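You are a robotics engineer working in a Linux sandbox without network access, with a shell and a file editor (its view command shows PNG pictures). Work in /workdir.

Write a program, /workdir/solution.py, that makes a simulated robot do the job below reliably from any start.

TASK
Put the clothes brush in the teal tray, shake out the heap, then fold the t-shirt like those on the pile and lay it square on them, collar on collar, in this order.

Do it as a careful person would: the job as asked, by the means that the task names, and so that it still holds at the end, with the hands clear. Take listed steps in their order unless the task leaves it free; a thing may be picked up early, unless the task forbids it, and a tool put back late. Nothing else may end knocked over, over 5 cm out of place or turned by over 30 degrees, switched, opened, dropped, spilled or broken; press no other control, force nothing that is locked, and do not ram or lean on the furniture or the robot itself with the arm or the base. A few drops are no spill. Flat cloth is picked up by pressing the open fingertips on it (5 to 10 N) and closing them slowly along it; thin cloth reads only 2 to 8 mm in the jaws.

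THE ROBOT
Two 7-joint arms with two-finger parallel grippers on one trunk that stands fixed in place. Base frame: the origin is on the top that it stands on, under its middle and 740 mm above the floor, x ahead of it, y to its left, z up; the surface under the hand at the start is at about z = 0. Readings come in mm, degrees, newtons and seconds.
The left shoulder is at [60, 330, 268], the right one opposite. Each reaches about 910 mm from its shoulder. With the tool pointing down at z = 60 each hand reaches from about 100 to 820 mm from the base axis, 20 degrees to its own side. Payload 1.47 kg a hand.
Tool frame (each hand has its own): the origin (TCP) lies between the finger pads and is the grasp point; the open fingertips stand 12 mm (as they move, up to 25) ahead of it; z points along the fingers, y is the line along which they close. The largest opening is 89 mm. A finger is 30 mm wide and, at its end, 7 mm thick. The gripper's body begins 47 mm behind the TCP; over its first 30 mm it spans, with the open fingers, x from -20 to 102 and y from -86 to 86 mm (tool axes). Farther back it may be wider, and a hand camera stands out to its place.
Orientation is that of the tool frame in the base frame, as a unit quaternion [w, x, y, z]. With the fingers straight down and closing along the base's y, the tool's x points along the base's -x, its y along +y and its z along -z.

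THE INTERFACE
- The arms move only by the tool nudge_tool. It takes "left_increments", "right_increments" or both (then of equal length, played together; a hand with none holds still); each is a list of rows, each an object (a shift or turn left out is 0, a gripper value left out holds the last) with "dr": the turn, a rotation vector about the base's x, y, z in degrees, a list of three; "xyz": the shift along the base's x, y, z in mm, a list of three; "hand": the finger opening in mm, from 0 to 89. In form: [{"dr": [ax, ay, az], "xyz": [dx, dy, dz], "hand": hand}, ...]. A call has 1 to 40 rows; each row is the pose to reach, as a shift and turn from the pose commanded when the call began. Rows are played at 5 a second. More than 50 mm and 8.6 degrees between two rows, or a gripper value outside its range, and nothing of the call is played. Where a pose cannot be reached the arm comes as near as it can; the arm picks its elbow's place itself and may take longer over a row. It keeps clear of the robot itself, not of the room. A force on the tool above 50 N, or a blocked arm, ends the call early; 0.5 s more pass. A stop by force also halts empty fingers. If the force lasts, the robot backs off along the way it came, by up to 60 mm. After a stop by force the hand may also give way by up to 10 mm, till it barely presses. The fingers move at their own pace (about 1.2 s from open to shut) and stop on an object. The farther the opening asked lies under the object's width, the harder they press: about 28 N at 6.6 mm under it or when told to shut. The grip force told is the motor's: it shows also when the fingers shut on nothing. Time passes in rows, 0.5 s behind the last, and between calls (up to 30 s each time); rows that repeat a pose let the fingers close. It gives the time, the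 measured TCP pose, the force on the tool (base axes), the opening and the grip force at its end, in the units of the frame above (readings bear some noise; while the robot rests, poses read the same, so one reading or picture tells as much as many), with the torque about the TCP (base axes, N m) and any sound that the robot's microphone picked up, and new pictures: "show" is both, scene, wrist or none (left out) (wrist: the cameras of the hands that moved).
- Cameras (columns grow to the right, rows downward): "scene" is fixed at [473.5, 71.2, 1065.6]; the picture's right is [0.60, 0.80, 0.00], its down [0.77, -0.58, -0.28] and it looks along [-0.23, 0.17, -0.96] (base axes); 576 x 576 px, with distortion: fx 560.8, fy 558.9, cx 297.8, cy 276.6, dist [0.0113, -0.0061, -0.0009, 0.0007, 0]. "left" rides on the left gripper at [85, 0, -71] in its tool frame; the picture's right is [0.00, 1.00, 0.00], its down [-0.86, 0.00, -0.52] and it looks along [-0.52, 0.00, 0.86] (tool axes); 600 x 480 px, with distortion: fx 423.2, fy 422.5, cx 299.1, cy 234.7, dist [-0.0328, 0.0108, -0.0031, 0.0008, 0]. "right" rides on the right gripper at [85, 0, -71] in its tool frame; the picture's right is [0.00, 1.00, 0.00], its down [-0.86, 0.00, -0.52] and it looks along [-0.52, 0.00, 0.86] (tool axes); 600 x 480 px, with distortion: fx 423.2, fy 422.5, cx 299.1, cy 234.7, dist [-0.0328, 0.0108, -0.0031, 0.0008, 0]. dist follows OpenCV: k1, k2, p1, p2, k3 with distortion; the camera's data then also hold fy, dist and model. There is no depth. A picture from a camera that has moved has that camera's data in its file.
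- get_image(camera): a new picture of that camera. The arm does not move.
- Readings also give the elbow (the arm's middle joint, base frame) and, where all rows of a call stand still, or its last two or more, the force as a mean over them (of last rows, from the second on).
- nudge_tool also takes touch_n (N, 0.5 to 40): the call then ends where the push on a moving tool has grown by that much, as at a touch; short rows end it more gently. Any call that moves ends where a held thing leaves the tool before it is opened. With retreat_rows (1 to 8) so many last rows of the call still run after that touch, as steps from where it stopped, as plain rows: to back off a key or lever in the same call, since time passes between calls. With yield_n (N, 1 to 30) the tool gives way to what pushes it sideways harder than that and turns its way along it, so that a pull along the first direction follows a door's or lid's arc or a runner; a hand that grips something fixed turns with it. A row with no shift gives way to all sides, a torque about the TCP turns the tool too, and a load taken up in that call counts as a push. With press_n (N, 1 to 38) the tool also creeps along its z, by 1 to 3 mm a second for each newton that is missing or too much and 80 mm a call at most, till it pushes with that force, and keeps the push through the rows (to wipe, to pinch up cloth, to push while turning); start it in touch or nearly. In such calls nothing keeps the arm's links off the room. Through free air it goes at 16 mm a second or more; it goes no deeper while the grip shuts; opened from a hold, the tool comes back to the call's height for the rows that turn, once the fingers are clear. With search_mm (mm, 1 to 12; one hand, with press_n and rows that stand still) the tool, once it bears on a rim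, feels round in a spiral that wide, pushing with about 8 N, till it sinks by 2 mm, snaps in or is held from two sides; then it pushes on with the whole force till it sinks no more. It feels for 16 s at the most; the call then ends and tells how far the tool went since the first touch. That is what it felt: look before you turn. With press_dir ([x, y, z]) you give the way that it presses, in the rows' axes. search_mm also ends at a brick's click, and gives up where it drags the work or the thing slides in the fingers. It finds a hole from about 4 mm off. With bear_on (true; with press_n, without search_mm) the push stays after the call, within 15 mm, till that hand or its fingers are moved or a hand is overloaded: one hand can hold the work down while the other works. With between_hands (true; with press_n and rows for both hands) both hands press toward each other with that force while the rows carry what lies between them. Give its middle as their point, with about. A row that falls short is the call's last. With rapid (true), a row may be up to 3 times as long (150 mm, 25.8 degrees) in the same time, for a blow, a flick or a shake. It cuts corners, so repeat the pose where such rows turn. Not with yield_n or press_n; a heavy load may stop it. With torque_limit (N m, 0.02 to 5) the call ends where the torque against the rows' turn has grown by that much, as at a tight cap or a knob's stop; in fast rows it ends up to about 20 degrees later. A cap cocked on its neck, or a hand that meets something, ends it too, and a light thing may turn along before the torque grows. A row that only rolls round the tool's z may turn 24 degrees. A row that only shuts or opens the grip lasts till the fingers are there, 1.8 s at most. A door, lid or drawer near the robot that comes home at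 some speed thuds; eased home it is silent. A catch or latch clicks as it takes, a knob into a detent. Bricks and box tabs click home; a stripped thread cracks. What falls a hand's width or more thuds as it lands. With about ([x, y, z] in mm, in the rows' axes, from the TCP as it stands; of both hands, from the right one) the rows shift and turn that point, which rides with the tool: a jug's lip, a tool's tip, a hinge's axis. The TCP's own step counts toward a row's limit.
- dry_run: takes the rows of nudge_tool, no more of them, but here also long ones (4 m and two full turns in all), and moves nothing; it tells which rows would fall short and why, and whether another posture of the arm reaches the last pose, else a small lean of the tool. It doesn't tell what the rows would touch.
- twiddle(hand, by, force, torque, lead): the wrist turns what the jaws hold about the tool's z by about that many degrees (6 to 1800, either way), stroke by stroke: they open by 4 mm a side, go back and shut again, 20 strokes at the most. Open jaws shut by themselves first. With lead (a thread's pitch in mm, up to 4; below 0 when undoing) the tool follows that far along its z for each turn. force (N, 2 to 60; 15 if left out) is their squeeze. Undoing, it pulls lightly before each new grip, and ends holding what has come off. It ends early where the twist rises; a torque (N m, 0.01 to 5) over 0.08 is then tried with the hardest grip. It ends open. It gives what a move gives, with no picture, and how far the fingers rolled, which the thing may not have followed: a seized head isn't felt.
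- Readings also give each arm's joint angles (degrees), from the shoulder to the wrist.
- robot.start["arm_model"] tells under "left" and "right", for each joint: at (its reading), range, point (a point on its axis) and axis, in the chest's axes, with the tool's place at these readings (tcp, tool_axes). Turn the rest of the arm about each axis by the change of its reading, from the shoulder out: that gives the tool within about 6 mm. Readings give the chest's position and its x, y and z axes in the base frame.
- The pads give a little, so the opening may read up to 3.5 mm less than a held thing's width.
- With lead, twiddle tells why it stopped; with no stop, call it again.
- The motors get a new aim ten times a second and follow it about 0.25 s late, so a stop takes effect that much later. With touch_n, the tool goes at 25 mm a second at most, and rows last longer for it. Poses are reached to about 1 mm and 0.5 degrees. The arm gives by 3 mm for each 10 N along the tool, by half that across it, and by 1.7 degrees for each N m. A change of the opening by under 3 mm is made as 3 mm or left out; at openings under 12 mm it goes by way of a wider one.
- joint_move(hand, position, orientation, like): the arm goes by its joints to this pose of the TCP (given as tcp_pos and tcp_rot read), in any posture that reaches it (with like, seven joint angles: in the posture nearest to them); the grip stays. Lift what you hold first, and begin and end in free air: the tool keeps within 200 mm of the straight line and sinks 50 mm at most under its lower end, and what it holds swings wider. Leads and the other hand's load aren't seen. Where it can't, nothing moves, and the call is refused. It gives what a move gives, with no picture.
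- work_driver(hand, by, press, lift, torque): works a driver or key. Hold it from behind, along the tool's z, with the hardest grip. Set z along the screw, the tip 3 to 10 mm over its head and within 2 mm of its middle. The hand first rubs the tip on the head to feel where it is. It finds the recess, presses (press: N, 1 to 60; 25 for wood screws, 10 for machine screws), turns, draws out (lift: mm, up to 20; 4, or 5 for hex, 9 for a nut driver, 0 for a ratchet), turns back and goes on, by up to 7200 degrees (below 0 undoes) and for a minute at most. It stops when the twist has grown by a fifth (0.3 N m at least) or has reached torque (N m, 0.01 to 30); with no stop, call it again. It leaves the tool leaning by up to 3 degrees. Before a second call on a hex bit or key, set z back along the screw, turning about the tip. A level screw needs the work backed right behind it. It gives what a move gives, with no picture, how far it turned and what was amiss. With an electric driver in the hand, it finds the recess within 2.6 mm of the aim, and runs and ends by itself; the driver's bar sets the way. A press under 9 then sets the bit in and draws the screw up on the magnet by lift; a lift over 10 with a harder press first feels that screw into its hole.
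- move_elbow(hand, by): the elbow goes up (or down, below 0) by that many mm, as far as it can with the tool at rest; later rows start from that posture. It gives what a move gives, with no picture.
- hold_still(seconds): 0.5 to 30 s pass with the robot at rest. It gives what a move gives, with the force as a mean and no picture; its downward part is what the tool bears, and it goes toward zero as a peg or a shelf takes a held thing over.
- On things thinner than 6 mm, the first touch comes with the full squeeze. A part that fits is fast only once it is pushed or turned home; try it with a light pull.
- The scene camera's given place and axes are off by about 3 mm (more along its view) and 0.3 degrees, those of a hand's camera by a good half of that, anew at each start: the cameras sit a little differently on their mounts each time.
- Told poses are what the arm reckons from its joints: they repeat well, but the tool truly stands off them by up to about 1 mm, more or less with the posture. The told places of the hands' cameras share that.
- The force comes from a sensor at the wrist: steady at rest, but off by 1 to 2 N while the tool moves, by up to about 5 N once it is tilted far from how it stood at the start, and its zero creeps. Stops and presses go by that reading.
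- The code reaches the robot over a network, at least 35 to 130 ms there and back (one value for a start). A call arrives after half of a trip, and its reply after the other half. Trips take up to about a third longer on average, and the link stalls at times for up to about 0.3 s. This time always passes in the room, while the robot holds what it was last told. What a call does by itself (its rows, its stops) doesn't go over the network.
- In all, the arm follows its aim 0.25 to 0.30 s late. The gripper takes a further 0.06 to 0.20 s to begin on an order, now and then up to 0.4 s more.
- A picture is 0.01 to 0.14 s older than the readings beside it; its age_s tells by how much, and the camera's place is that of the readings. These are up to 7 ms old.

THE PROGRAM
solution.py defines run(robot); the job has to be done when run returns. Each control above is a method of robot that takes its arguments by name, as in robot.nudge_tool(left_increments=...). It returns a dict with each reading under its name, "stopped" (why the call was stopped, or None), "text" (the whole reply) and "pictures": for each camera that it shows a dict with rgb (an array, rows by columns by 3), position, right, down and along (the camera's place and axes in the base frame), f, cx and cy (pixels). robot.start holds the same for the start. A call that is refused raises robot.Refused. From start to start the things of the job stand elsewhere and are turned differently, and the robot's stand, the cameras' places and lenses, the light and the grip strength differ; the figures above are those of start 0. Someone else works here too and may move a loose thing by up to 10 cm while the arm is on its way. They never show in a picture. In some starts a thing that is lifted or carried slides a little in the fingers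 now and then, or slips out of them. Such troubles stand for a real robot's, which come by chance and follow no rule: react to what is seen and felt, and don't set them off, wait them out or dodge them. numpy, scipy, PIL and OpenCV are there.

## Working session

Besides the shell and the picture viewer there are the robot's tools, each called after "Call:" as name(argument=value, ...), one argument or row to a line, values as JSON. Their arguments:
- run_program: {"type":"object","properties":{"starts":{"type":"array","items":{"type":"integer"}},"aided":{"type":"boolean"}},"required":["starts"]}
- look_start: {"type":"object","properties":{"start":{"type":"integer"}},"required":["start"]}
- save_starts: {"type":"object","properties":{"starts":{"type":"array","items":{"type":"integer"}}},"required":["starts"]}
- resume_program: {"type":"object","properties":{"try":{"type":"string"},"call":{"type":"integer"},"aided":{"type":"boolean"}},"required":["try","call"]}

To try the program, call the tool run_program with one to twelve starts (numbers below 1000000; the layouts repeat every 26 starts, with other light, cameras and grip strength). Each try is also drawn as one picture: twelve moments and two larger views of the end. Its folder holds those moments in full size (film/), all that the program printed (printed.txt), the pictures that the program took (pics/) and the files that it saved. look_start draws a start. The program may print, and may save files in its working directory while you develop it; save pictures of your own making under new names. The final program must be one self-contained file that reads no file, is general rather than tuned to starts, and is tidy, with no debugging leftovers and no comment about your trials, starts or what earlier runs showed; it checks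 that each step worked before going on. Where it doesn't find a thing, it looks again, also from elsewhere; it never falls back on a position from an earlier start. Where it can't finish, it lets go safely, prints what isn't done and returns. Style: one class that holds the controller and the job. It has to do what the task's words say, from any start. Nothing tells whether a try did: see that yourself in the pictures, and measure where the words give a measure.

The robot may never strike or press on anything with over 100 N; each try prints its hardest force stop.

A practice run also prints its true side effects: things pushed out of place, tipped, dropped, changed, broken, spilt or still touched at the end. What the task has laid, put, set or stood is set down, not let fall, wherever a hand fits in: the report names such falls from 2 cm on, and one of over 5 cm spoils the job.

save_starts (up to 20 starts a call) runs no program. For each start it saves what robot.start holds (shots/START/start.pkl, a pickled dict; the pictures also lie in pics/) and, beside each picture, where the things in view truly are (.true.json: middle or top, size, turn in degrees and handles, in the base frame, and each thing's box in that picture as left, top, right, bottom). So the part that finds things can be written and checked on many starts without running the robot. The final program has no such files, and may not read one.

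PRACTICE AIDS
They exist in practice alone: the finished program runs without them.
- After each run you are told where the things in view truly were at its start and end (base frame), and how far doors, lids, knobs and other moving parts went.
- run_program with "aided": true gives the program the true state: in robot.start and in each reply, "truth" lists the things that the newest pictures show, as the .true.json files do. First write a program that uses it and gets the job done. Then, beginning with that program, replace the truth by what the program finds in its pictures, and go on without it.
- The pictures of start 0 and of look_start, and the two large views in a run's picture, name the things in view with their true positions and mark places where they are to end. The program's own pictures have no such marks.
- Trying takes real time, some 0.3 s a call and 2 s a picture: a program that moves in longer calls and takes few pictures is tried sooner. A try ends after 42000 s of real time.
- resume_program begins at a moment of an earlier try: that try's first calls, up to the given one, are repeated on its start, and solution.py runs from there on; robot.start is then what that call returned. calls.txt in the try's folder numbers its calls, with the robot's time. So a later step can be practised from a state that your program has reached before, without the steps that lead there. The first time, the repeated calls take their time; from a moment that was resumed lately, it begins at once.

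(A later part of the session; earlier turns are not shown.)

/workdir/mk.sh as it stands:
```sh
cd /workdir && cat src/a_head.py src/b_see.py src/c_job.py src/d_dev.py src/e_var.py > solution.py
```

```bash
cd /workdir && sh mk.sh && wc -l solution.py src/*.py && cat src/e_var.py
```

```text
  924 solution.py
  112 src/a_head.py
  199 src/b_see.py
  569 src/c_job.py
   39 src/d_dev.py
    5 src/e_var.py
 1848 total
STARTS=[0,2,3,7,1,11,5,9,4,13,6,10]
def variant(j,n):
    k=STARTS.index(n) if n in STARTS else 0
    j.PACKET=('edge','tilt','side')[k%3]; j.FOLD_ACROSS=bool(k//2%2); j.PINCH_OPENING=(45,36)[(k+k//4)%2]; j.SLEEVES=k not in (4,9,10); j.OVER_EDGE=k not in (1,6,8,11)
    j.note('variant',j.PACKET,'across',j.FOLD_ACROSS,j.PINCH_OPENING,'sleeves',j.SLEEVES,'edge',j.OVER_EDGE)
```

```bash
cd /workdir && cat src/a_head.py src/b_see.py
```

```text
"""Put the brush in its tray, shake out the t-shirt, fold it and lay it on the pile.

Lengths are in mm and angles in degrees, in the base frame. All seeing is done in top views: the
hand cameras' pictures, projected on a level plane and scaled so that the bare table reads white.
"""
import itertools

import cv2
import numpy as np
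from scipy.ndimage import map_coordinates
from scipy.spatial.transform import Rotation

HANDS = ("left", "right")
OTHER = {"left": "right", "right": "left"}
SIDE = {"left": 1, "right": -1}
SHOULDER = {"left": np.array([60.0, 330.0, 268.0]), "right": np.array([60.0, -330.0, 268.0])}

TIP = 24.5                          # the fingertips stand this far ahead of the TCP

CELL = 2.0                          # size of a top view's pixel
CORNER = np.array([40.0, -440.0])   # place of a top view's first pixel
GRID = np.stack(np.meshgrid(np.arange(40, 680, CELL), np.arange(-440, 820, CELL)), -1)

SHIRT_WIDTH, SHIRT_LENGTH, SHIRT_AREA = 345.0, 465.0, 172000.0


# ---------------------------------------------------------------- geometry

def unit(v):
    return np.asarray(v, float) / max(np.linalg.norm(v), 1e-9)


def left_of(v):
    """The vector turned by a quarter turn, anticlockwise."""
    return np.array([-v[1], v[0]])


def heading(v):
    return np.degrees(np.arctan2(v[1], v[0]))


def direction(angle):
    return np.array([np.cos(np.radians(angle)), np.sin(np.radians(angle))])


def wrap(angle, period=360):
    return (angle + period / 2) % period - period / 2


def tilt(lean):
    """The turn that swings a downward tool toward the level vector lean, by its length."""
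    return Rotation.from_rotvec([lean[1], -lean[0], 0], degrees=True)


def attitude(yaw, lean):
    return tilt(lean) * Rotation.from_euler("yz", [180, yaw], degrees=True)


def bearing(hand, point):
    return heading(np.asarray(point[:2]) - SHOULDER[hand][:2])


def lean_to_reach(hand, point):
    """The least lean with which the hand gets to a point far from or close to its shoulder."""
    offset = np.asarray(point, float) - SHOULDER[hand]
    radius = np.hypot(*offset[:2])
    if radius < 220:
        return unit(offset[:2]) * (radius - 220) / 4.7
    angles = np.radians(np.arange(0, 91))
    along = radius * np.sin(angles) - offset[2] * np.cos(angles) - 247 - TIP
    across = np.abs(radius * np.cos(angles) + offset[2] * np.sin(angles)) - 76
    wrist = np.hypot(along, across)
    return unit(offset[:2]) * (np.argmax(wrist < 615) if wrist.min() < 615 else wrist.argmin())


def choose_yaws(points, closings, turn=0.0, ends=None):
    """Yaws for closing along these lines that suit the wrists and keep the cameras apart.

    The hands go on to the points ends, turning by turn on the way.
    """
    ends = ends or points

    def cost(yaws):
        twists = [abs(yaws[h] + t - bearing(h, p[h]) + 180) for h in points
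                  for p, t in ((points, 0), (ends, turn))]
        total = sum(twist + 20 * max(0, twist - 165) for twist in twists)
        if len(points) == 2:
            left, right = ([points[h] - k * direction(yaws[h]) for k in (0, 85)] for h in HANDS)
            gap = min(np.linalg.norm(a - b) for a in left for b in right)
            total += 100 * max(0, 125 - gap)
        return total

    options = [wrap(heading(closings[h]) - 90, 180) + np.arange(-540, 181, 180) for h in points]
    return min((dict(zip(points, yaws)) for yaws in itertools.product(*options)), key=cost)


def each(hands=HANDS, step=70, hold=0, **goal):
    """A leg with the same goal for these hands; a value may also be given per hand, as a dict."""
    leg = {h: {k: v[h] if isinstance(v, dict) else v for k, v in goal.items()} for h in hands}
    return {**leg, "step": step, "hold": hold}


def pair(middle, angle, span):
    """Places of two hands, span apart about middle; angle points from the right to the left."""
    return {h: np.asarray(middle) + SIDE[h] * span / 2 * direction(angle) for h in HANDS}


def airing_place(angle):
    """Where two hands hold the shirt up: toward the nearer hand's side, to keep the arms apart."""
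    return np.array([400, -20 - 80 * np.cos(np.radians(angle))])


# ---------------------------------------------------------------- seeing

def project(picture, points):
    """Columns and rows at which the picture shows these points."""
    rays = points - np.asarray(picture["position"], float)
    depth = np.maximum(rays @ np.asarray(picture["along"]), 1e-3)
    x = np.clip(rays @ np.asarray(picture["right"]) / depth, -2, 2)
    y = np.clip(rays @ np.asarray(picture["down"]) / depth, -2, 2)
    k1, k2, p1, p2, k3 = picture.get("dist", [0] * 5)
    r2 = x * x + y * y
    gain = 1 + r2 * (k1 + r2 * (k2 + r2 * k3))
    u = picture["f"] * (x * gain + 2 * p1 * x * y + p2 * (r2 + 2 * x * x)) + picture["cx"]
    v = picture.get("fy", picture["f"]) * (y * gain + p1 * (r2 + 2 * y * y) + 2 * p2 * x * y)
    return np.where(r2 < 2, u, -1), v + picture["cy"]


def top_view(pictures, height):
    """Log colours of the plane at this height, relative to the table; NaN where it is unseen."""
    points = np.dstack([GRID, np.full(GRID.shape[:2], height)])
    view = np.full(points.shape, np.nan, np.float32)
    nearest = np.full(GRID.shape[:2], np.inf)
    for picture in pictures:
        rows, columns = picture["rgb"].shape[:2]
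        u, v = project(picture, points)
        seen = (u > 1) & (u < columns - 2) & (v > 1) & (v < rows - 2)
        seen &= (v < 0.6 * rows) | (abs(u - columns / 2) < columns / 6)   # above or between fingers
        colours = np.log(4 + cv2.remap(np.asarray(picture["rgb"], np.float32), u.astype(np.float32),
                                       v.astype(np.float32), cv2.INTER_LINEAR))
        red, yellow = hues(colours)
        table = seen & (GRID[..., 0] < 590) & (abs(red + 0.05) < 0.14) & (abs(yellow - 0.08) < 0.18)
        colours -= np.median(colours[table], 0) if table.sum() > 200 else (4.55, 4.6, 4.53)
        distance = np.linalg.norm(GRID - picture["position"][:2], axis=-1)
        better = seen & (distance < nearest)
        view[better], nearest[better] = colours[better], distance[better]
    return view


def hues(view):
    """How much redder than green, and how much greener than blue, each pixel is."""
    smooth = cv2.GaussianBlur(view, (3, 3), 0)
    return smooth[..., 0] - smooth[..., 1], smooth[..., 1] - smooth[..., 2]


def morph(mask, operation, size):
    kernel = cv2.getStructuringElement(cv2.MORPH_ELLIPSE, (int(size / CELL) | 1,) * 2)
    return cv2.morphologyEx(mask.astype(np.uint8), operation, kernel) > 0


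def blobs(mask):
    """The mask's connected parts with their holes filled, the largest first."""
    contours = cv2.findContours(mask.astype(np.uint8), cv2.RETR_EXTERNAL, cv2.CHAIN_APPROX_NONE)[0]
    return [cv2.drawContours(np.zeros(mask.shape, np.uint8), [c], 0, 1, -1) > 0
            for c in sorted(contours, key=cv2.contourArea, reverse=True)[:6]]


def print_mask(view):
    red, yellow = hues(view)
    purple = (red > 0.1) & (yellow < 0.05) & (view[..., 1] < -0.3) & (GRID[..., 0] < 595)
    return morph(purple, cv2.MORPH_OPEN, 6)


def cloth_mask(view):
    red, yellow = hues(view)
    orange = morph((red > 0.3) & (red + yellow > 0.68), cv2.MORPH_OPEN, 6)
    printed = morph(print_mask(view), cv2.MORPH_DILATE, 10) & morph(orange, cv2.MORPH_CLOSE, 90)
    return morph(orange | printed, cv2.MORPH_CLOSE, 6)


def brush_mask(view):
    red, yellow = hues(view)
    wood = (red > 0.08) & (red < 0.38) & (yellow > 0.16) & (yellow < 0.55)
    return morph(wood & (GRID[..., 0] < 640), cv2.MORPH_OPEN, 14)


def tray_mask(view):
    red, yellow = hues(view)
    return morph((red < -0.35) & (yellow < 0.04), cv2.MORPH_OPEN, 6)


def sample(image, points):
    """The image's values at these places of the plane."""
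    cells = (np.asarray(points) - CORNER) / CELL
    return map_coordinates(image.astype(np.float32), [cells[..., 1], cells[..., 0]], order=1)


def rectangle(mask):
    """The smallest rectangle round a mask: middle, long axis, length and width."""
    box = cv2.boxPoints(cv2.minAreaRect(GRID[mask].astype(np.float32))).astype(float)
    short, long = sorted((box[1] - box[0], box[2] - box[1]), key=np.linalg.norm)
    return {"middle": box.mean(0), "axis": unit(long), "length": np.linalg.norm(long) + CELL,
            "width": np.linalg.norm(short) + CELL}


def find_rectangle(mask, lengths, widths):
    """The largest well filled part of the mask with a length and a width in these ranges."""
    for blob in blobs(mask):
        box = rectangle(blob)
        if (lengths[0] < box["length"] < lengths[1] and widths[0] < box["width"] < widths[1]
                and blob.sum() * CELL ** 2 > 0.7 * box["length"] * box["width"]):
            return box
    return None


def outline(mask):
    """The mask's edge, anticlockwise, as points 3 mm apart."""
    contours = cv2.findContours(mask.astype(np.uint8), cv2.RETR_EXTERNAL, cv2.CHAIN_APPROX_NONE)[0]
    contour = max(contours, key=len)
    points = CORNER + CELL * contour[::1 if cv2.contourArea(contour, True) > 0 else -1, 0]
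    points = np.mean([np.roll(points, k, 0) for k in (-1, 0, 1)], 0)
    points = np.vstack([points, points[:1]])
    way = np.r_[0, np.cumsum(np.linalg.norm(np.diff(points, axis=0), axis=1))]
    return np.stack([np.interp(np.arange(0, way[-1], 3), way, points[:, k]) for k in (0, 1)], 1)


def corners(edge, reach=10):
    """Indices of the outline's outward corners, and by how much it turns at each point."""
    before, after = edge - np.roll(edge, reach, 0), np.roll(edge, -reach, 0) - edge
    turn = np.degrees(np.arctan2(before[:, 0] * after[:, 1] - before[:, 1] * after[:, 0],
                                 (before * after).sum(1)))
    peak = np.max([np.roll(turn, k) for k in range(-reach, reach + 1)], 0)
    return np.flatnonzero((turn > 35) & (turn >= peak)), turn


def stitching(view, edge):
    """How dark a line runs a finger's width inside this stretch of the outline, as on a hem."""
    inward = left_of(unit(edge[-1] - edge[0]))
    places = edge[len(edge) // 10:-(len(edge) // 10), None] + np.arange(4, 32, 2)[:, None] * inward
    shade = sample(np.nan_to_num(view[..., :2].mean(-1)), places)
    valley = np.minimum(shade[:, :-6], shade[:, 6:]) - shade[:, 3:-3]
    return np.mean([np.median(part, 0).max() for part in np.array_split(valley, 4)])


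def stretches(view, mask):
    """Pairs of corners between which the cloth has an outer edge that two hands could hold."""
    edge = outline(mask)
    indices, turn = corners(edge)
    found = []
    for i, j in itertools.permutations(indices, 2):
        part = np.roll(edge, -i, 0)[:(j - i) % len(edge) + 1]
        length = np.linalg.norm(edge[j] - edge[i])
        inward = left_of(unit(edge[j] - edge[i]))
        depth = (part - edge[i]) @ inward
        if length > 170 and depth.min() > -45:
            found.append({"ends": (edge[i], edge[j]), "length": length, "inward": inward,
                          "bulge": -depth.min(), "hollow": depth.max(), "turns": (turn[i], turn[j]),
                          "stitching": stitching(view, part)})
    return found


def find_hem(edges, expected=None):
    """The edge that is the hem; less proof is asked of one whose ends lie where expected."""
    def proof(edge):
        there = expected and all(min(np.linalg.norm(end - p) for p in expected.values()) < 60
                                 for end in edge["ends"])
        return edge["stitching"] + (0.035 if there and edge["length"] > 280 else 0)

    hems = [e for e in edges if proof(e) > 0.04 and 235 < e["length"] < 385
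            and e["bulge"] < 35 and e["hollow"] < 28]
    return max(hems, key=lambda e: e["length"] + 500 * proof(e), default=None)


def grip_point(mask, point, radius=32):
    """A place on the table just inside the cloth at this point of its edge."""
    cloth = GRID[mask & (GRID[..., 0] < 598)]
    nearest = cloth[np.linalg.norm(cloth - point, axis=1).argmin()]
    return cloth[np.linalg.norm(cloth - nearest, axis=1) < radius].mean(0)


def in_frame(frame, points):
    """Points as (up the shirt from its hem, to the left of its middle line)."""
    origin, up = frame
    return (np.asarray(points) - origin) @ np.array([up, left_of(up)]).T


def from_frame(frame, along, across):
    origin, up = frame
    return origin + along * up + across * left_of(up)


def profile(cloth, axis, stations, half=6):
    """The cloth's lowest and highest other coordinate at these stations of one axis."""
    slices = [cloth[abs(cloth[:, axis] - station) < half, 1 - axis] for station in stations]
    return np.array([(s.min(), s.max()) if len(s) else (np.nan, np.nan) for s in slices])


def shirt_frame(mask, hem):
    """The middle of the hem and the direction to the collar of a shirt that lies open."""
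    frame = (np.mean(hem["ends"], 0), hem["inward"])
    for _ in range(2):
        cloth = in_frame(frame, GRID[mask])
        low = np.nanmedian(profile(cloth, 0, range(40, 190, 15)).mean(1))
        top = cloth[cloth[:, 0] > cloth[:, 0].max() - 30, 1]
        high = np.clip((top.min() + top.max()) / 2, low - 25, low + 25)
        slope = (high - low) / 340 / 2
        bottom = np.nanmedian(profile(cloth, 1, range(-120, 121, 20))[:, 0])
        frame = (from_frame(frame, bottom, low - 110 * slope), unit(frame[1] + slope * left_of(frame[1])))
    return frame
```

```bash
cd /workdir && sed -n 1,420p src/c_job.py
```

```text
# ---------------------------------------------------------------- the robot and its job

class ShirtFolder:
    """Moves the arms and does the job. A step that fails raises RuntimeError."""

    PINCH_OPENING = 45
    ROUNDS = 12
    OVER_EDGE = True

    def __init__(self, robot):
        self.robot = robot
        self.reading = robot.start
        self.aim = {}                 # per hand: x, y, z of the fingertips, yaw, lean x, lean y
        self.unloaded = {h: np.zeros(3) for h in HANDS}
        self.pile = None
        self.tries = 0
        for hand in HANDS:
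            self.aim[hand] = np.r_[0, 0, 0, bearing(hand, self.reading[hand + "_tcp_pos"]) - 180, 0, 0]
            self.aim[hand] = self.pose(hand)

    def note(self, *words):
        pass

    # ------------------------------------------------------------ moving

    def pose(self, hand):
        """The measured pose, in the form of an aim."""
        w, x, y, z = self.reading[hand + "_tcp_rot"]
        turn = Rotation.from_quat([x, y, z, w])
        fingers = turn.apply([0, 0, 1.0])
        lean = unit(fingers[:2]) * np.degrees(np.arctan2(np.hypot(*fingers[:2]), -fingers[2]))
        yaw = heading((tilt(lean).inv() * turn).apply([-1.0, 0, 0]))
        last = self.aim[hand][3]
        return np.r_[self.reading[hand + "_tcp_pos"] + TIP * fingers, last + wrap(yaw - last), lean]

    def force(self, hand):
        return np.array(self.reading[hand + "_force"]) - self.unloaded[hand]

    def path(self, legs, hands, most_turn):
        """The rows of these legs: per hand, a list of (aim, opening or None)."""
        now = {h: self.aim[h] for h in hands}
        rows = {h: [] for h in hands}
        for leg in legs:
            goals, count = {}, 1
            for hand in hands:
                wish, goal = leg.get(hand, {}), now[hand].copy()
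                goal[:2] = wish.get("at", goal[:2])
                goal[2] = wish.get("z", goal[2])
                if "at" in wish or "z" in wish:
                    middle = bearing(hand, goal) - 180
                    goal[3] = np.clip(wish.get("yaw", goal[3]), middle - 170, middle + 170)
                    goal[4:] = lean_to_reach(hand, goal[:3]) + wish.get("lean", 0)
                change = goal - now[hand]
                count = max(count, np.linalg.norm(change[:3]) / leg.get("step", 70),
                            np.linalg.norm(change[3:]) / most_turn)
                goals[hand] = goal
            count = int(np.ceil(count))
            for hand in hands:
                way = np.linspace(now[hand], goals[hand], count + 1)[1:]
                rows[hand] += zip([*way, *[goals[hand]] * leg.get("hold", 0)],
                                  itertools.chain([leg.get(hand, {}).get("opening")], itertools.repeat(None)))
            now = goals
        return rows

    def move(self, *legs, show="none", touch=None):
        """Play legs one after the other; with touch, return whether a touch ended them.

        A leg maps a hand to its goal (at, z, yaw, lean, opening; what is left out stays) and may
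        give step (mm a row) and hold (rows to wait at its end).
        """
        hands = [h for h in HANDS if any(h in leg for leg in legs)]
        rows = self.path(legs, hands, 6 if touch else 18)
        options = {"touch_n": touch} if touch else {"rapid": True}
        total = len(rows[hands[0]])
        for first in range(0, total, 40):
            for hand in hands:
                start = attitude(self.aim[hand][3], self.aim[hand][4:])
                origin = self.aim[hand][:3] - start.apply([0, 0, TIP])
                options[hand + "_increments"] = increments = []
                for aim, opening in rows[hand][first:first + 40]:
                    turn = attitude(aim[3], aim[4:])
                    increments.append({"xyz": (aim[:3] - turn.apply([0, 0, TIP]) - origin).tolist(),
                                       "dr": (turn * start.inv()).as_rotvec(degrees=True).tolist()})
                    if opening is not None:
                        increments[-1]["hand"] = float(opening)
            try:
                self.reading = self.robot.nudge_tool(show=show if first + 40 >= total else "none", **options)
            except self.robot.Refused as refusal:
                raise RuntimeError(f"a move was refused: {refusal}") from None
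            self.aim.update({h: rows[h][first:first + 40][-1][0] for h in hands})
            short = any(np.linalg.norm(self.pose(h)[:3] - self.aim[h][:3]) > 22 for h in hands)
            if short or self.reading["stopped"]:
                self.aim.update({h: self.pose(h) for h in hands})
                if touch:
                    return True
                raise RuntimeError(f"a move ended early: {self.reading['stopped'] or 'out of reach'}")
        return False

    def watch(self, places, z=490, yaws=None, opening=89):
        """Take the hands' cameras to these places and return their pictures."""
        yaws = yaws or {"left": -90, "right": -270}
        rise = {h: max(self.aim[h][2], 130) for h in places}
        self.move(each(places, 100, z=rise), each(places, 110, 2, at=places, z=z, yaw=yaws, opening=opening),
                  show="wrist")
        for hand in places:
            self.aim[hand] = self.pose(hand)
            self.unloaded[hand] = np.array(self.reading[hand + "_force"])
        return [self.reading["pictures"][h] for h in places]

    # ------------------------------------------------------------ the brush

    def search(self, what, finder, order):
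        """Look along the table from several places until finder finds the thing."""
        for x, y in itertools.product((400, 490, 310), order):
            found = finder(self.watch({"left" if y > 0 else "right": (x, y)}, 450))
            if found:
                return found
        raise RuntimeError(f"the {what} is nowhere to be seen")

    def support(self, point):
        """The height of what a thing at this point lies on."""
        offset = abs(in_frame((self.pile["middle"], self.pile["axis"]), point))
        return 50 if offset[0] < self.pile["length"] / 2 and offset[1] < self.pile["width"] / 2 else 0

    def see_brush(self, pictures, base=0):
        return find_rectangle(brush_mask(top_view(pictures, base + 28)), (92, 135), (24, 54))

    def see_tray(self, pictures):
        return find_rectangle(tray_mask(top_view(pictures, 18)), (148, 180), (64, 92))

    def see_pile(self, pictures, height=42):
        mask = morph(cloth_mask(top_view(pictures, height)) & (GRID[..., 1] > 230), cv2.MORPH_OPEN, 30)
        pile = find_rectangle(mask, (205, 290), (185, 260))
        if pile:
            if abs(pile["axis"][1]) > abs(pile["axis"][0]):
                pile.update(axis=left_of(pile["axis"]), length=pile["width"], width=pile["length"])
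            pile["axis"] = pile["axis"] * np.sign(pile["axis"][0])
        return pile

    def pick_brush(self):
        brush = self.search("brush", self.see_brush, (420, 270, 680, -300))
        base = self.support(brush["middle"])
        for z in (150, 125, 125):
            yaw = wrap(heading(brush["axis"]), 180) - 180
            closer = self.see_brush(self.watch({"left": brush["middle"]}, base + z, {"left": yaw}, 70), base)
            if not closer:
                raise RuntimeError("the brush has moved")
            brush, shift = closer, np.linalg.norm(closer["middle"] - brush["middle"])
            if shift < 12:
                break
        yaw = wrap(heading(brush["axis"]), 180) - 180
        self.move(each(["left"], at=brush["middle"], yaw=yaw, z=base + 85), each(["left"], 25, z=base + 42))
        if self.move(each(["left"], 10, z=base + 13), touch=5):
            raise RuntimeError("the fingers met something above the brush")
        self.move(each(["left"], opening=25))
        if not 28 < self.reading["left_opening"] < 42:
            self.move(each(["left"], opening=60))
            raise RuntimeError("the brush is not in the fingers")
        self.move(each(["left"], 40, z=base + 110))

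    def set_brush_down(self, tray):
        for _ in range(3):
            yaw = wrap(heading(tray["axis"]), 180) - 180
            beside = tray["middle"] - 45 * direction(yaw) + 125 * left_of(direction(yaw))
            seen = self.see_tray(self.watch({"left": beside}, 230, {"left": yaw}, None))
            tray = seen or tray
            yaw = wrap(heading(tray["axis"]), 180) - 180
            self.move(each(["left"], at=tray["middle"], yaw=yaw, z=100), each(["left"], 25, z=46))
            self.move(each(["left"], 8, z=17.5), touch=5)
            if self.aim["left"][2] < 25:
                break
        self.move(each(["left"], opening=46), each(["left"], 30, z=60))

    def put_brush_away(self):
        self.watch({"right": (370, -300)})
        self.pile = self.search("pile", self.see_pile, (545, 620, 470))
        for _ in range(6):
            try:
                tray = self.search("tray", self.see_tray, (680, 760, 590))
                brush = self.see_brush([self.reading["pictures"]["left"]], 4)
                if brush:
                    along, across = abs(in_frame((tray["middle"], tray["axis"]), brush["middle"]))
                    if along < 28 and across < 22 and abs(brush["axis"] @ tray["axis"]) > 0.94:
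                        return
                self.pick_brush()
                self.set_brush_down(tray)
            except RuntimeError as trouble:
                self.note("trouble", trouble)
        raise RuntimeError("the brush is not in the tray")

    # ------------------------------------------------------------ handling cloth

    def look(self):
        """A top view of the work place and the shirt's mask in it."""
        for x in (370, 440, 300):
            view = top_view(self.watch({"left": (x, 260), "right": (x, -300)}), 5)
            parts = blobs(cloth_mask(view) & (GRID[..., 1] < self.pile["middle"][1] - 130))
            if parts and parts[0].sum() * CELL ** 2 > 0.06 * SHIRT_AREA:
                return view, parts[0]
        raise RuntimeError("the t-shirt is nowhere to be seen")

    def pinch(self, points, yaws, *onward, thickness=3, leans=0, draws=None, opening=None):
        """Press the open fingertips on the cloth, close them along it and go onward with it.

        With draws, the hands shift by that much as they close, so that one finger stands still.
        """
        opening = opening or self.PINCH_OPENING
        self.move(each(points, 100, at=points, z=thickness + 110, yaw=yaws, lean=leans, opening=opening),
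                  each(points, 40, z=thickness + 32, lean=leans), each(points, 16, z=thickness, lean=leans),
                  each(points, z=thickness - 3, lean=leans))
        for _ in range(4):
            loose = [h for h in points if self.force(h)[2] < 2 and self.aim[h][2] > -4]
            if loose:
                self.move(each(loose, z={h: self.aim[h][2] - 4 for h in loose}, lean=leans))
        self.note("pressed")
        heights = {h: self.aim[h][2] + np.clip(0.3 * (self.force(h)[2] - 5), -1.5, 8) for h in points}
        ends = {h: points[h] + (draws[h] if draws else 0) for h in points}
        self.move(each(points, z={h: heights[h] - 0.3 for h in points}, lean=leans),
                  each(points, 7, 4 if draws else 6, at=ends, z=heights, lean=leans, opening=0), *onward)
        self.note("pinched")

    def check_hold(self, hands=HANDS):
        if min(self.reading[h + "_opening"] for h in hands) < 1.2:
            raise RuntimeError("the cloth is not in the fingers")

    def let_go(self):
        """Lay down on the mat whatever cloth the hands hold, and open them."""
        holding = [h for h in HANDS if 1.2 < self.reading[h + "_opening"] < 24]
        empty = [h for h in HANDS if h not in holding]
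        if empty:
            self.move(each(empty, z={h: max(self.aim[h][2], 150) for h in empty}))
            self.watch({h: (370, SIDE[h] * 400) for h in empty}, 380)
        if holding:
            span = min(np.linalg.norm(self.aim["left"][:2] - self.aim["right"][:2]), 500)
            span = span if len(holding) == 2 else 0
            self.move(each(holding, z=480), each(holding, at=pair((480, -20), 90, span)),
                      each(holding, 50, at=pair((280, -20), 90, span), z=40), each(holding, opening=50))

    def hang_and_catch(self, hand, keep):
        """Shake what one hand holds, trail it over the mat and pinch its far end with the other."""
        other, side = OTHER[hand], SIDE[hand]
        yaw = {"left": -90, "right": -270}
        self.move({hand: dict(z=200), other: dict(z=max(self.aim[other][2], 200), opening=89)},
                  {hand: dict(at=(390, -side * 60), z=640, yaw=yaw[hand]), "step": 80,
                   other: dict(at=(370, -side * 440), z=380, yaw=yaw[other])},
                  *[each([hand], 140, z=z) for z in (550, 640, 550, 640)],
                  each([hand], 50, at=(390, -20 - side * 130), z=595),
                  each([hand], 55, at=(390, -20 + side * 80), z=350),
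                  {hand: dict(at=(390, -20 + side * 300), z=190), "step": 55,
                   other: dict(at=(370, -20 - side * 230), z=395)}, show="wrist")
        self.check_hold([hand])
        holder = self.aim[hand][:2]
        view = top_view([self.reading["pictures"][other]], 6)
        parts = blobs(cloth_mask(view) & (side * GRID[..., 1] < side * holder[1] - 90))
        if not parts:
            raise RuntimeError("no end of the t-shirt lies on the table")
        cloth = GRID[parts[0]]
        point = grip_point(parts[0], cloth[np.linalg.norm(cloth - holder, axis=1).argmax()])
        self.note("tail", view, parts[0], [point])
        points = {other: point}
        self.pinch(points, choose_yaws(points, {other: left_of(point - holder)}), each([other], 40, z=110))
        self.check_hold(HANDS if keep else [other])

    def shake_out(self, mask):
        """Lift the heap by a corner, shake it, and work round to holding two far ends of it."""
        edge = outline(mask)
        indices, turn = corners(edge, 7)
        hands = ["right" if edge[i][1] < 120 else "left" for i in indices]
        sharpest = np.argmax([turn[i] - 200 * (edge[i][0] > 585 or edge[i][0] < 170) for i in indices])
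        hand, corner = hands[sharpest], edge[indices[sharpest]]
        points = {hand: grip_point(mask, corner)}
        self.pinch(points, choose_yaws(points, {hand: left_of(corner - points[hand])}), each([hand], 40, z=110))
        self.check_hold([hand])
        self.hang_and_catch(hand, False)
        self.hang_and_catch(OTHER[hand], True)
        return self.lay(self.stretch(90, np.linalg.norm(self.aim["left"][:3] - self.aim["right"][:3])))

    def raising(self, points, yaws, angle):
        """Legs that lift two held points and bring the line between them round to this angle."""
        middle = (points["left"] + points["right"]) / 2
        line = points["left"] - points["right"]
        turn, span = wrap(angle - heading(line)), np.linalg.norm(line)
        return [each(step=80, at=pair(middle + k * (airing_place(angle) - middle), angle - (1 - k) * turn, span),
                     z=130 + 360 * k, yaw={h: yaws[h] + k * turn for h in HANDS}) for k in (0, 0.25, 0.5, 0.75, 1)]

    def stretch(self, angle, span):
        """Draw the raised hands apart until the cloth between them is taut; return their span."""
        if min(self.aim[h][2] for h in HANDS) < 400:
            yaws = {h: self.aim[h][3] for h in HANDS}
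            self.move(each(z=200), each(step=80, hold=1, at=pair(airing_place(angle), angle, span), z=490, yaw=yaws))
        self.check_hold()
        while True:
            pull = (self.force("right") - self.force("left"))[:2] @ direction(angle) / 2
            self.note("stretch", round(span), round(pull, 1))
            if pull > 1.8 or span > 600:
                return span - min(6 + 3 * pull, 25)
            span += 30 if pull < 0.5 else 18
            self.move(each(at=pair(airing_place(angle), angle, span)))

    def lay(self, span, middle=-20, near=None):
        """Shake what both hands hold and draw it onto the table over the far edge."""
        beside = 330 - span / 2 - abs(middle)
        near = near or max(170, 60 + np.sqrt(max(215 ** 2 - beside ** 2, 0)))

        def at(x, z, step, hold=0):
            return each(step=step, hold=hold, at=pair((x, middle), 90, span), z=z)

        if self.OVER_EDGE:
            way = [at(680, 440, 60), at(680, 230, 70, 1), at(near + 170, 95, 55)]
        else:
            depth = 320 if span > 450 else 450
            way = [at(630, 490, 60, 1), at(630, depth, 50), at(near + 110, 80, 55)]
        self.move(at(470, 510, 140), at(350, 470, 140, 1), at(470, 510, 140, 1), at(350, 470, 140, 1),
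                  at(600, 490, 70), *way, at(near, 10, 40, 1))
        self.check_hold()
        self.move(each(opening=45), each(step=40, z=70))
        return pair((near, middle), 90, span)

    def lay_sideways(self, span, angle):
        """Lay what both hands hold along the table, so that the held edge runs away from the robot."""
        way = -1 if angle > 90 else 1

        def at(y, z, step):
            return each(step=step, at=pair((385, way * y), angle, span), z=z)

        self.move(at(-235, 460, 60), at(70, 130, 55), at(185, 10, 40))
        self.check_hold()
        self.move(each(opening=45), each(step=40, z=70))
        return pair((385, way * 185), angle, span)

    def lift_edge(self, mask, ends, angle):
        """Pinch two corners (per hand), raise them at this angle and stretch; return the span."""
        points = {h: grip_point(mask, ends[h]) for h in HANDS}
        line = points["left"] - points["right"]
        closings = {}
        for hand in HANDS:
            lean = lean_to_reach(hand, np.r_[points[hand], 0])
            closings[hand] = left_of(lean if np.linalg.norm(lean) > 7 else line)
        span = np.linalg.norm(line)
        yaws = choose_yaws(points, closings, wrap(angle - heading(line)), pair((300, -20), angle, span))
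        self.pinch(points, yaws, *self.raising(points, yaws, angle), each(hold=1))
        return self.stretch(angle, span)

    @staticmethod
    def assignments(edge):
        """The ways to give an edge's two ends to the hands without crossing the arms."""
        ways = [dict(zip(HANDS, ends)) for ends in (edge["ends"], edge["ends"][::-1])]
        ways.sort(key=lambda w: w["right"][1] - w["left"][1])
        return [w for w in ways if abs(wrap(heading(w["left"] - w["right"]) - 90)) < 108
                and all(140 < np.linalg.norm(w[h] - SHOULDER[h][:2]) < 780 for h in HANDS)]

    def lay_by_hem(self, view, mask, hem):
        """Hold the hem's corners. Lay the shirt face down if the hands allow it, else sideways."""
        cloth = in_frame((np.mean(hem["ends"], 0), hem["inward"]), GRID)
        chest = (abs(cloth[..., 0] - 270) < 90) & (abs(cloth[..., 1]) < 70)
        face_up = (print_mask(view) & mask & chest).sum() > 40
        known = mask[chest].mean() > 0.9 and mask.sum() * CELL ** 2 > 0.66 * SHIRT_AREA
        ways = self.assignments(hem)
        self.note("hem", "known", known, "face up", face_up, len(ways))
        for ends in ways:
            keeps_face = left_of(ends["right"] - ends["left"]) @ hem["inward"] > 0
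            if keeps_face != face_up and (known or len(ways) == 2):
                return self.lay(self.lift_edge(mask, ends, 90), 0, 150)
        angle = 180 if ways[0]["left"][0] < ways[0]["right"][0] else 0
        return self.lay_sideways(self.lift_edge(mask, ways[0], angle), angle)

    def next_edge(self, edges, held):
        """The outer edge to hold next: a long one that starts at a point that was just held."""
        def score(edge):
            near = [min(np.linalg.norm(end - p) for p in held.values()) < 70 for end in edge["ends"]]
            return min(edge["length"], 400) - 1.5 * edge["bulge"] + 150 * any(near)

        across = unit(left_of(held["left"] - held["right"]))
        free = [e for e in edges if max(abs((end - held["left"]) @ across) for end in e["ends"]) > 110]
        return max(free, key=score, default=None)

    def spread_out(self):
        """Regrasp until the shirt lies open, face down, hem near; return its mask and frame."""
        held, edge_holds, by_hem = None, 0, False
        for _ in range(self.ROUNDS):
            view, mask = self.look()
            edges = [e for e in stretches(view, mask) if self.assignments(e)]
            hem = find_hem(edges, held if by_hem else None)
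            by_hem = bool(hem)
            edge = hem or (held and edge_holds < 2 and self.next_edge(edges, held))
            self.note("state", view, mask, edge["ends"] if edge else [],
                      "hem" if hem else "edge", edge and round(edge["length"]), edge and round(edge["stitching"], 3))
            if hem and self.lies_open(view, mask, hem):
                return mask, shirt_frame(mask, hem)
            try:
                if hem:
                    held = self.lay_by_hem(view, mask, hem)
                elif edge:
                    edge_holds += 1
                    held = self.lay(self.lift_edge(mask, self.assignments(edge)[0], 90))
                else:
                    edge_holds = 0
                    held = self.shake_out(mask)
            except RuntimeError as trouble:
                self.note("trouble", trouble)
                self.let_go()
        raise RuntimeError("the t-shirt does not lie open")

    def lies_open(self, view, mask, hem):
        if hem["inward"][0] < 0.95 or hem["length"] < 280 or (print_mask(view) & mask).sum() > 40:
            return False
        frame = shirt_frame(mask, hem)
        cloth = in_frame(frame, GRID[mask])
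        widths = np.diff(profile(cloth, 0, range(50, 380, 30)))
        self.note("open?", frame, widths.ravel(), cloth[:, 0].max())
        self.tries += 1
        return cloth[:, 0].max() > 445 - 35 * self.tries and widths.min() > 300 - 25 * self.tries and abs(frame[0][1]) < 60

    # ------------------------------------------------------------ folding

    def outermost(self, mask, frame, side, low, high):
        """The place to pinch the cloth that lies farthest to one side, between two heights."""
        cloth = in_frame(frame, GRID[mask])
        cloth = cloth[(cloth[:, 0] > low) & (cloth[:, 0] < high)]
        return from_frame(frame, *cloth[(side * cloth[:, 1]).argmax()])
```

```bash
cd /workdir && sed -n '421,$p' src/c_job.py; cat src/d_dev.py
```

```text
    def pull_sleeves(self, mask, frame):
        """Draw both sleeves out to the sides until they are taut."""
        tips = {h: self.outermost(mask, frame, SIDE[h], 230, 500) for h in HANDS}
        if min(abs(in_frame(frame, tips[h])[1]) for h in HANDS) > 240:
            return False
        points = {h: grip_point(mask, tips[h], 26) for h in HANDS}
        goals = {h: from_frame(frame, 340, SIDE[h] * 265) for h in HANDS}
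        steps = int(max(np.linalg.norm(goals[h] - points[h]) for h in HANDS) / 28) + 1
        self.pinch(points, choose_yaws(points, {h: frame[1] for h in HANDS}), each(step=25, z=50))
        for k in range(1, steps + 1):
            self.move(each(at={h: points[h] + k / steps * (goals[h] - points[h]) for h in HANDS}))
            pull = (self.force("right") - self.force("left"))[:2] @ left_of(frame[1]) / 2
            self.note("sleeves", k, steps, round(pull, 1))
            if pull > 1.5:
                break
        self.move(each(step=25, z=6), each(opening=45), each(step=40, z=70))
        return True

    FOLD_ACROSS = True

    def fold_over(self, points, reaches, inward, thickness=3, landing=10, across=True):
        """Pinch these points and turn each over a fold line that lies its reach farther inward."""
        opening = self.PINCH_OPENING
        taken = opening / 2 if across else 15
        yaws = choose_yaws(points, {h: inward if across else left_of(inward) for h in points})
        radii = {h: max(reaches[h] - taken, 15) for h in points}
        arc = []
        for angle in np.radians((35, 70, 105, 140, 165, 180)):
            at = {h: points[h] + inward * (taken + radii[h] - (radii[h] - 4) * np.cos(angle) - 4) for h in points}
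            z = {h: landing + 0.7 * radii[h] * np.sin(angle) for h in points}
            arc.append(each(points, 45, at=at, z=z))
        draws = {h: inward * taken for h in points} if across else None
        self.pinch(points, yaws, *arc, thickness=thickness, draws=draws)
        onward = {h: self.aim[h][:2] + 12 * inward for h in points}
        self.move(each(points, 6, 1, at=onward, opening=30), each(points, 30, z=landing + 60))

    def fold_side(self, mask, frame, hand):
        """Fold this hand's side of the shirt in, sleeve and all."""
        side, half = SIDE[hand], self.pile["width"] / 2
        points = {hand: grip_point(mask, self.outermost(mask, frame, side, 5, 40), 26),
                  OTHER[hand]: grip_point(mask, self.outermost(mask, frame, side, 300, 500), 26)}
        reaches = {h: side * in_frame(frame, points[h])[1] - half + 10 * (h == hand) for h in HANDS}
        self.fold_over(points, reaches, -side * left_of(frame[1]), across=self.FOLD_ACROSS)

    def tuck_in(self, mask, frame):
        """Fold in what still sticks out at a side; return whether anything did."""
        half = self.pile["width"] / 2
        for hand in HANDS:
            tip = self.outermost(mask, frame, SIDE[hand], 0, 500)
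            if abs(in_frame(frame, tip)[1]) > half + 28:
                points = {hand: grip_point(mask, tip, 26)}
                reach = abs(in_frame(frame, points[hand])[1]) - half + 5
                self.fold_over(points, {hand: reach}, -SIDE[hand] * left_of(frame[1]), landing=14,
                               across=self.FOLD_ACROSS)
                return True
        return False

    def fold_in_half(self, mask, frame):
        """Lay the hem just short of the collar."""
        cloth = in_frame(frame, GRID[mask])
        right, left = np.nanmedian(profile(cloth, 0, (20, 30, 40)), 0)
        middle, half = (left + right) / 2, max((left - right) / 2 - 22, 72)
        stations = {h: middle + SIDE[h] * half for h in HANDS}
        starts = {h: profile(cloth, 1, [stations[h]], 12)[0, 0] + 13 for h in HANDS}
        fold = cloth[:, 0].max() - self.pile["length"] + 9
        self.fold_over({h: from_frame(frame, starts[h], stations[h]) for h in HANDS},
                       {h: fold - starts[h] for h in HANDS}, frame[1], thickness=6, landing=20)

    SLEEVES = True

    def fold(self, mask, frame):
        for _ in range(2 * self.SLEEVES):
            if not self.pull_sleeves(mask, frame):
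                break
            view, mask = self.look()
            hem = find_hem(stretches(view, mask), pair(frame[0], heading(left_of(frame[1])), SHIRT_WIDTH))
            frame = shirt_frame(mask, hem) if hem else frame
            self.note("sleeves out", view, mask, [], frame)
        for hand in HANDS:
            self.fold_side(mask, frame, hand)
            view, mask = self.look()
            self.note("side", view, mask, [], frame)
        for _ in range(2):
            if not self.tuck_in(mask, frame):
                break
            view, mask = self.look()
            self.note("tucked", view, mask, [], frame)
        self.fold_in_half(mask, frame)
        return frame

    PACKET = "edge"

    def stack(self, frame):
        """Take the folded shirt by its shoulders and lay it face up on the pile."""
        self.pile = self.search("pile", self.see_pile, (545, 620, 470))
        view, mask = self.look()
        self.note("packet", view, mask, [], frame)
        cloth = in_frame(frame, GRID[mask])
        top = cloth[:, 0].max()
        right, left = np.nanmedian(profile(cloth, 0, top - np.arange(50, 200, 15)), 0)
        middle, up = (left + right) / 2, frame[1]
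        fold = np.nanmedian(profile(cloth, 1, middle + np.arange(-70, 71, 20))[:, 0])
        half = max((left - right) / 2 - (12 if self.PACKET == "side" else 26), 93 if self.PACKET == "side" else 75)
        along = np.mean(profile(cloth, 1, middle + np.array([-80, 80]), 12)[:, 1]) - (26 if self.PACKET == "side" else 18)
        points = {h: from_frame(frame, along, middle + SIDE[h] * half) for h in HANDS}
        if self.PACKET == "side":
            closings, draws, depth = {h: left_of(up) for h in HANDS}, None, along - 15 - fold
            leans = {h: -SIDE[h] * 12 * left_of(up) for h in HANDS}
        else:
            closings, draws, depth = {h: up for h in HANDS}, {h: -18 * up for h in HANDS}, along - 25 - fold
            leans = {h: -(14 if self.PACKET == "tilt" else 0) * up for h in HANDS}
        axis, angle = self.pile["axis"], heading(left_of(self.pile["axis"]))
        far = self.pile["middle"] + axis * (top - fold) / 2
        yaws = choose_yaws(points, closings, wrap(angle - heading(left_of(up))), pair(far, angle, 2 * half))
        peel = [each(step=45, at=pair(from_frame(frame, fold + depth * c, middle), heading(left_of(up)), 2 * half),
                     z=15 + depth * s, lean=leans if self.PACKET == "side" else 0)
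                for c, s in ((0.92, 0.2), (0.55, 0.65), (0.15, 0.95), (0.1, 1.3))]
        self.pinch(points, yaws, *peel, thickness=9, leans=leans, draws=draws, opening=50)
        self.check_hold()
        self.note("lifted")
        yaws = {h: yaws[h] + wrap(angle - heading(left_of(up))) for h in HANDS}
        leans = {"left": leans["left"] if self.PACKET == "side" else 0, "right": 0}

        def over(back, height, step, hold=0):
            return each(step=step, hold=hold, at=pair(far - back * axis, angle, 2 * half), z=50 + height,
                        yaw=yaws, lean=leans)

        self.move(over(-15, depth + 35, 40, 3))
        self.note("above")
        self.move(over(-15, depth - 5, 20), over(0.45 * depth, 0.65 * depth, 30), over(0.85 * depth, 0.25 * depth, 30),
                  over(depth, 18, 20, 1))
        self.note("down")
        self.move(each(opening=40), each(step=25, z=140))
        self.watch({"right": (370, -100)}, 350)
        self.note("final", top_view(self.watch({"left": (400, 545)}, 450), 65), None, [], (self.pile["middle"], axis))

    def run(self):
        try:
            self.put_brush_away()
            self.stack(self.fold(*self.spread_out()))
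        except RuntimeError as trouble:
            self.note("trouble", trouble)
            print("Not done:", trouble)
            self.let_go()


def run(robot):
    ShirtFolder(robot).run()


# ================================================================ development only
import os, time, traceback, pickle
class Spy:
    def __init__(s, robot, dev): s.r=robot; s.dev=dev; s.start=robot.start; s.Refused=robot.Refused; s.n=0
    def __getattr__(s, name):
        def call(**kw):
            if s.dev.film and kw.get('show')=='none': kw['show']='wrist'
            r=getattr(s.r,name)(**kw); s.n+=1
            if s.dev.film and name=='nudge_tool':
                for c,p in r['pictures'].items(): cv2.imwrite('f%03d_%s.jpg'%(s.n,c[0]),np.asarray(p['rgb'])[...,::-1])
            with open('text.txt','a') as f: print('#',s.n,name,'\n',r['text'],file=f)
            return r
        return call
class Dev(ShirtFolder):
    LIMIT=235; film=False
    def fold(s,*a): s.film=True; return super().fold(*a)
    def __init__(s, robot):
        s.f=open('log.txt','w'); s.t0=time.time(); s.k=0
        super().__init__(Spy(robot,s))
    def note(s, what, *a):
        r=s.reading
        if a and isinstance(a[0],np.ndarray) and a[0].ndim==3:
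            view,mask,pts=a[:3]; a=a[3:]; s.k+=1
            pickle.dump(dict(what=what,call=s.robot.n,t=r['t'],view=view.astype(np.float16),mask=mask,pts=pts,rest=a),open('v%02d.pkl'%s.k,'wb')); a=('v%02d'%s.k,*a)
        def fmt(x):
            if isinstance(x,(tuple,list)): return '('+' '.join(map(fmt,x))+')'
            if isinstance(x,np.ndarray): return str(np.round(x,2 if abs(x).max()<2 else 0).tolist()).replace('.0,',',').replace('.0]',']').replace(' ','')
            return str(x)
        print('#%d %.0f/%.0f'%(s.robot.n,r['t'],time.time()-s.t0),what,*map(fmt,a),'|',*['%s %s o%.1f Fz%.1f'%(h[0],fmt(s.pose(h)[:3]),r[h+'_opening'],s.force(h)[2]) for h in HANDS],file=s.f,flush=True)
        if what in ('lifted','above','down') :
            for c in ('scene','left'): cv2.imwrite('n_%s_%s.png'%(what,c),np.asarray(s.robot.get_image(camera=c)['pictures'][c]['rgb'])[...,::-1])
        if what=='state' and r['t']>s.LIMIT-50 or what=='hem' and r['t']>s.LIMIT-70 or what=='state' and 'edge' in a and r['t']>s.LIMIT-85: raise TimeoutError
def run(robot):
    j=Dev(robot); n=int(os.getcwd().split('start')[-1])
    try: variant(j,n); j.run()
    except TimeoutError: print('timeout',file=j.f,flush=True)
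    except Exception: traceback.print_exc(file=j.f); j.f.flush(); print('exception')
```

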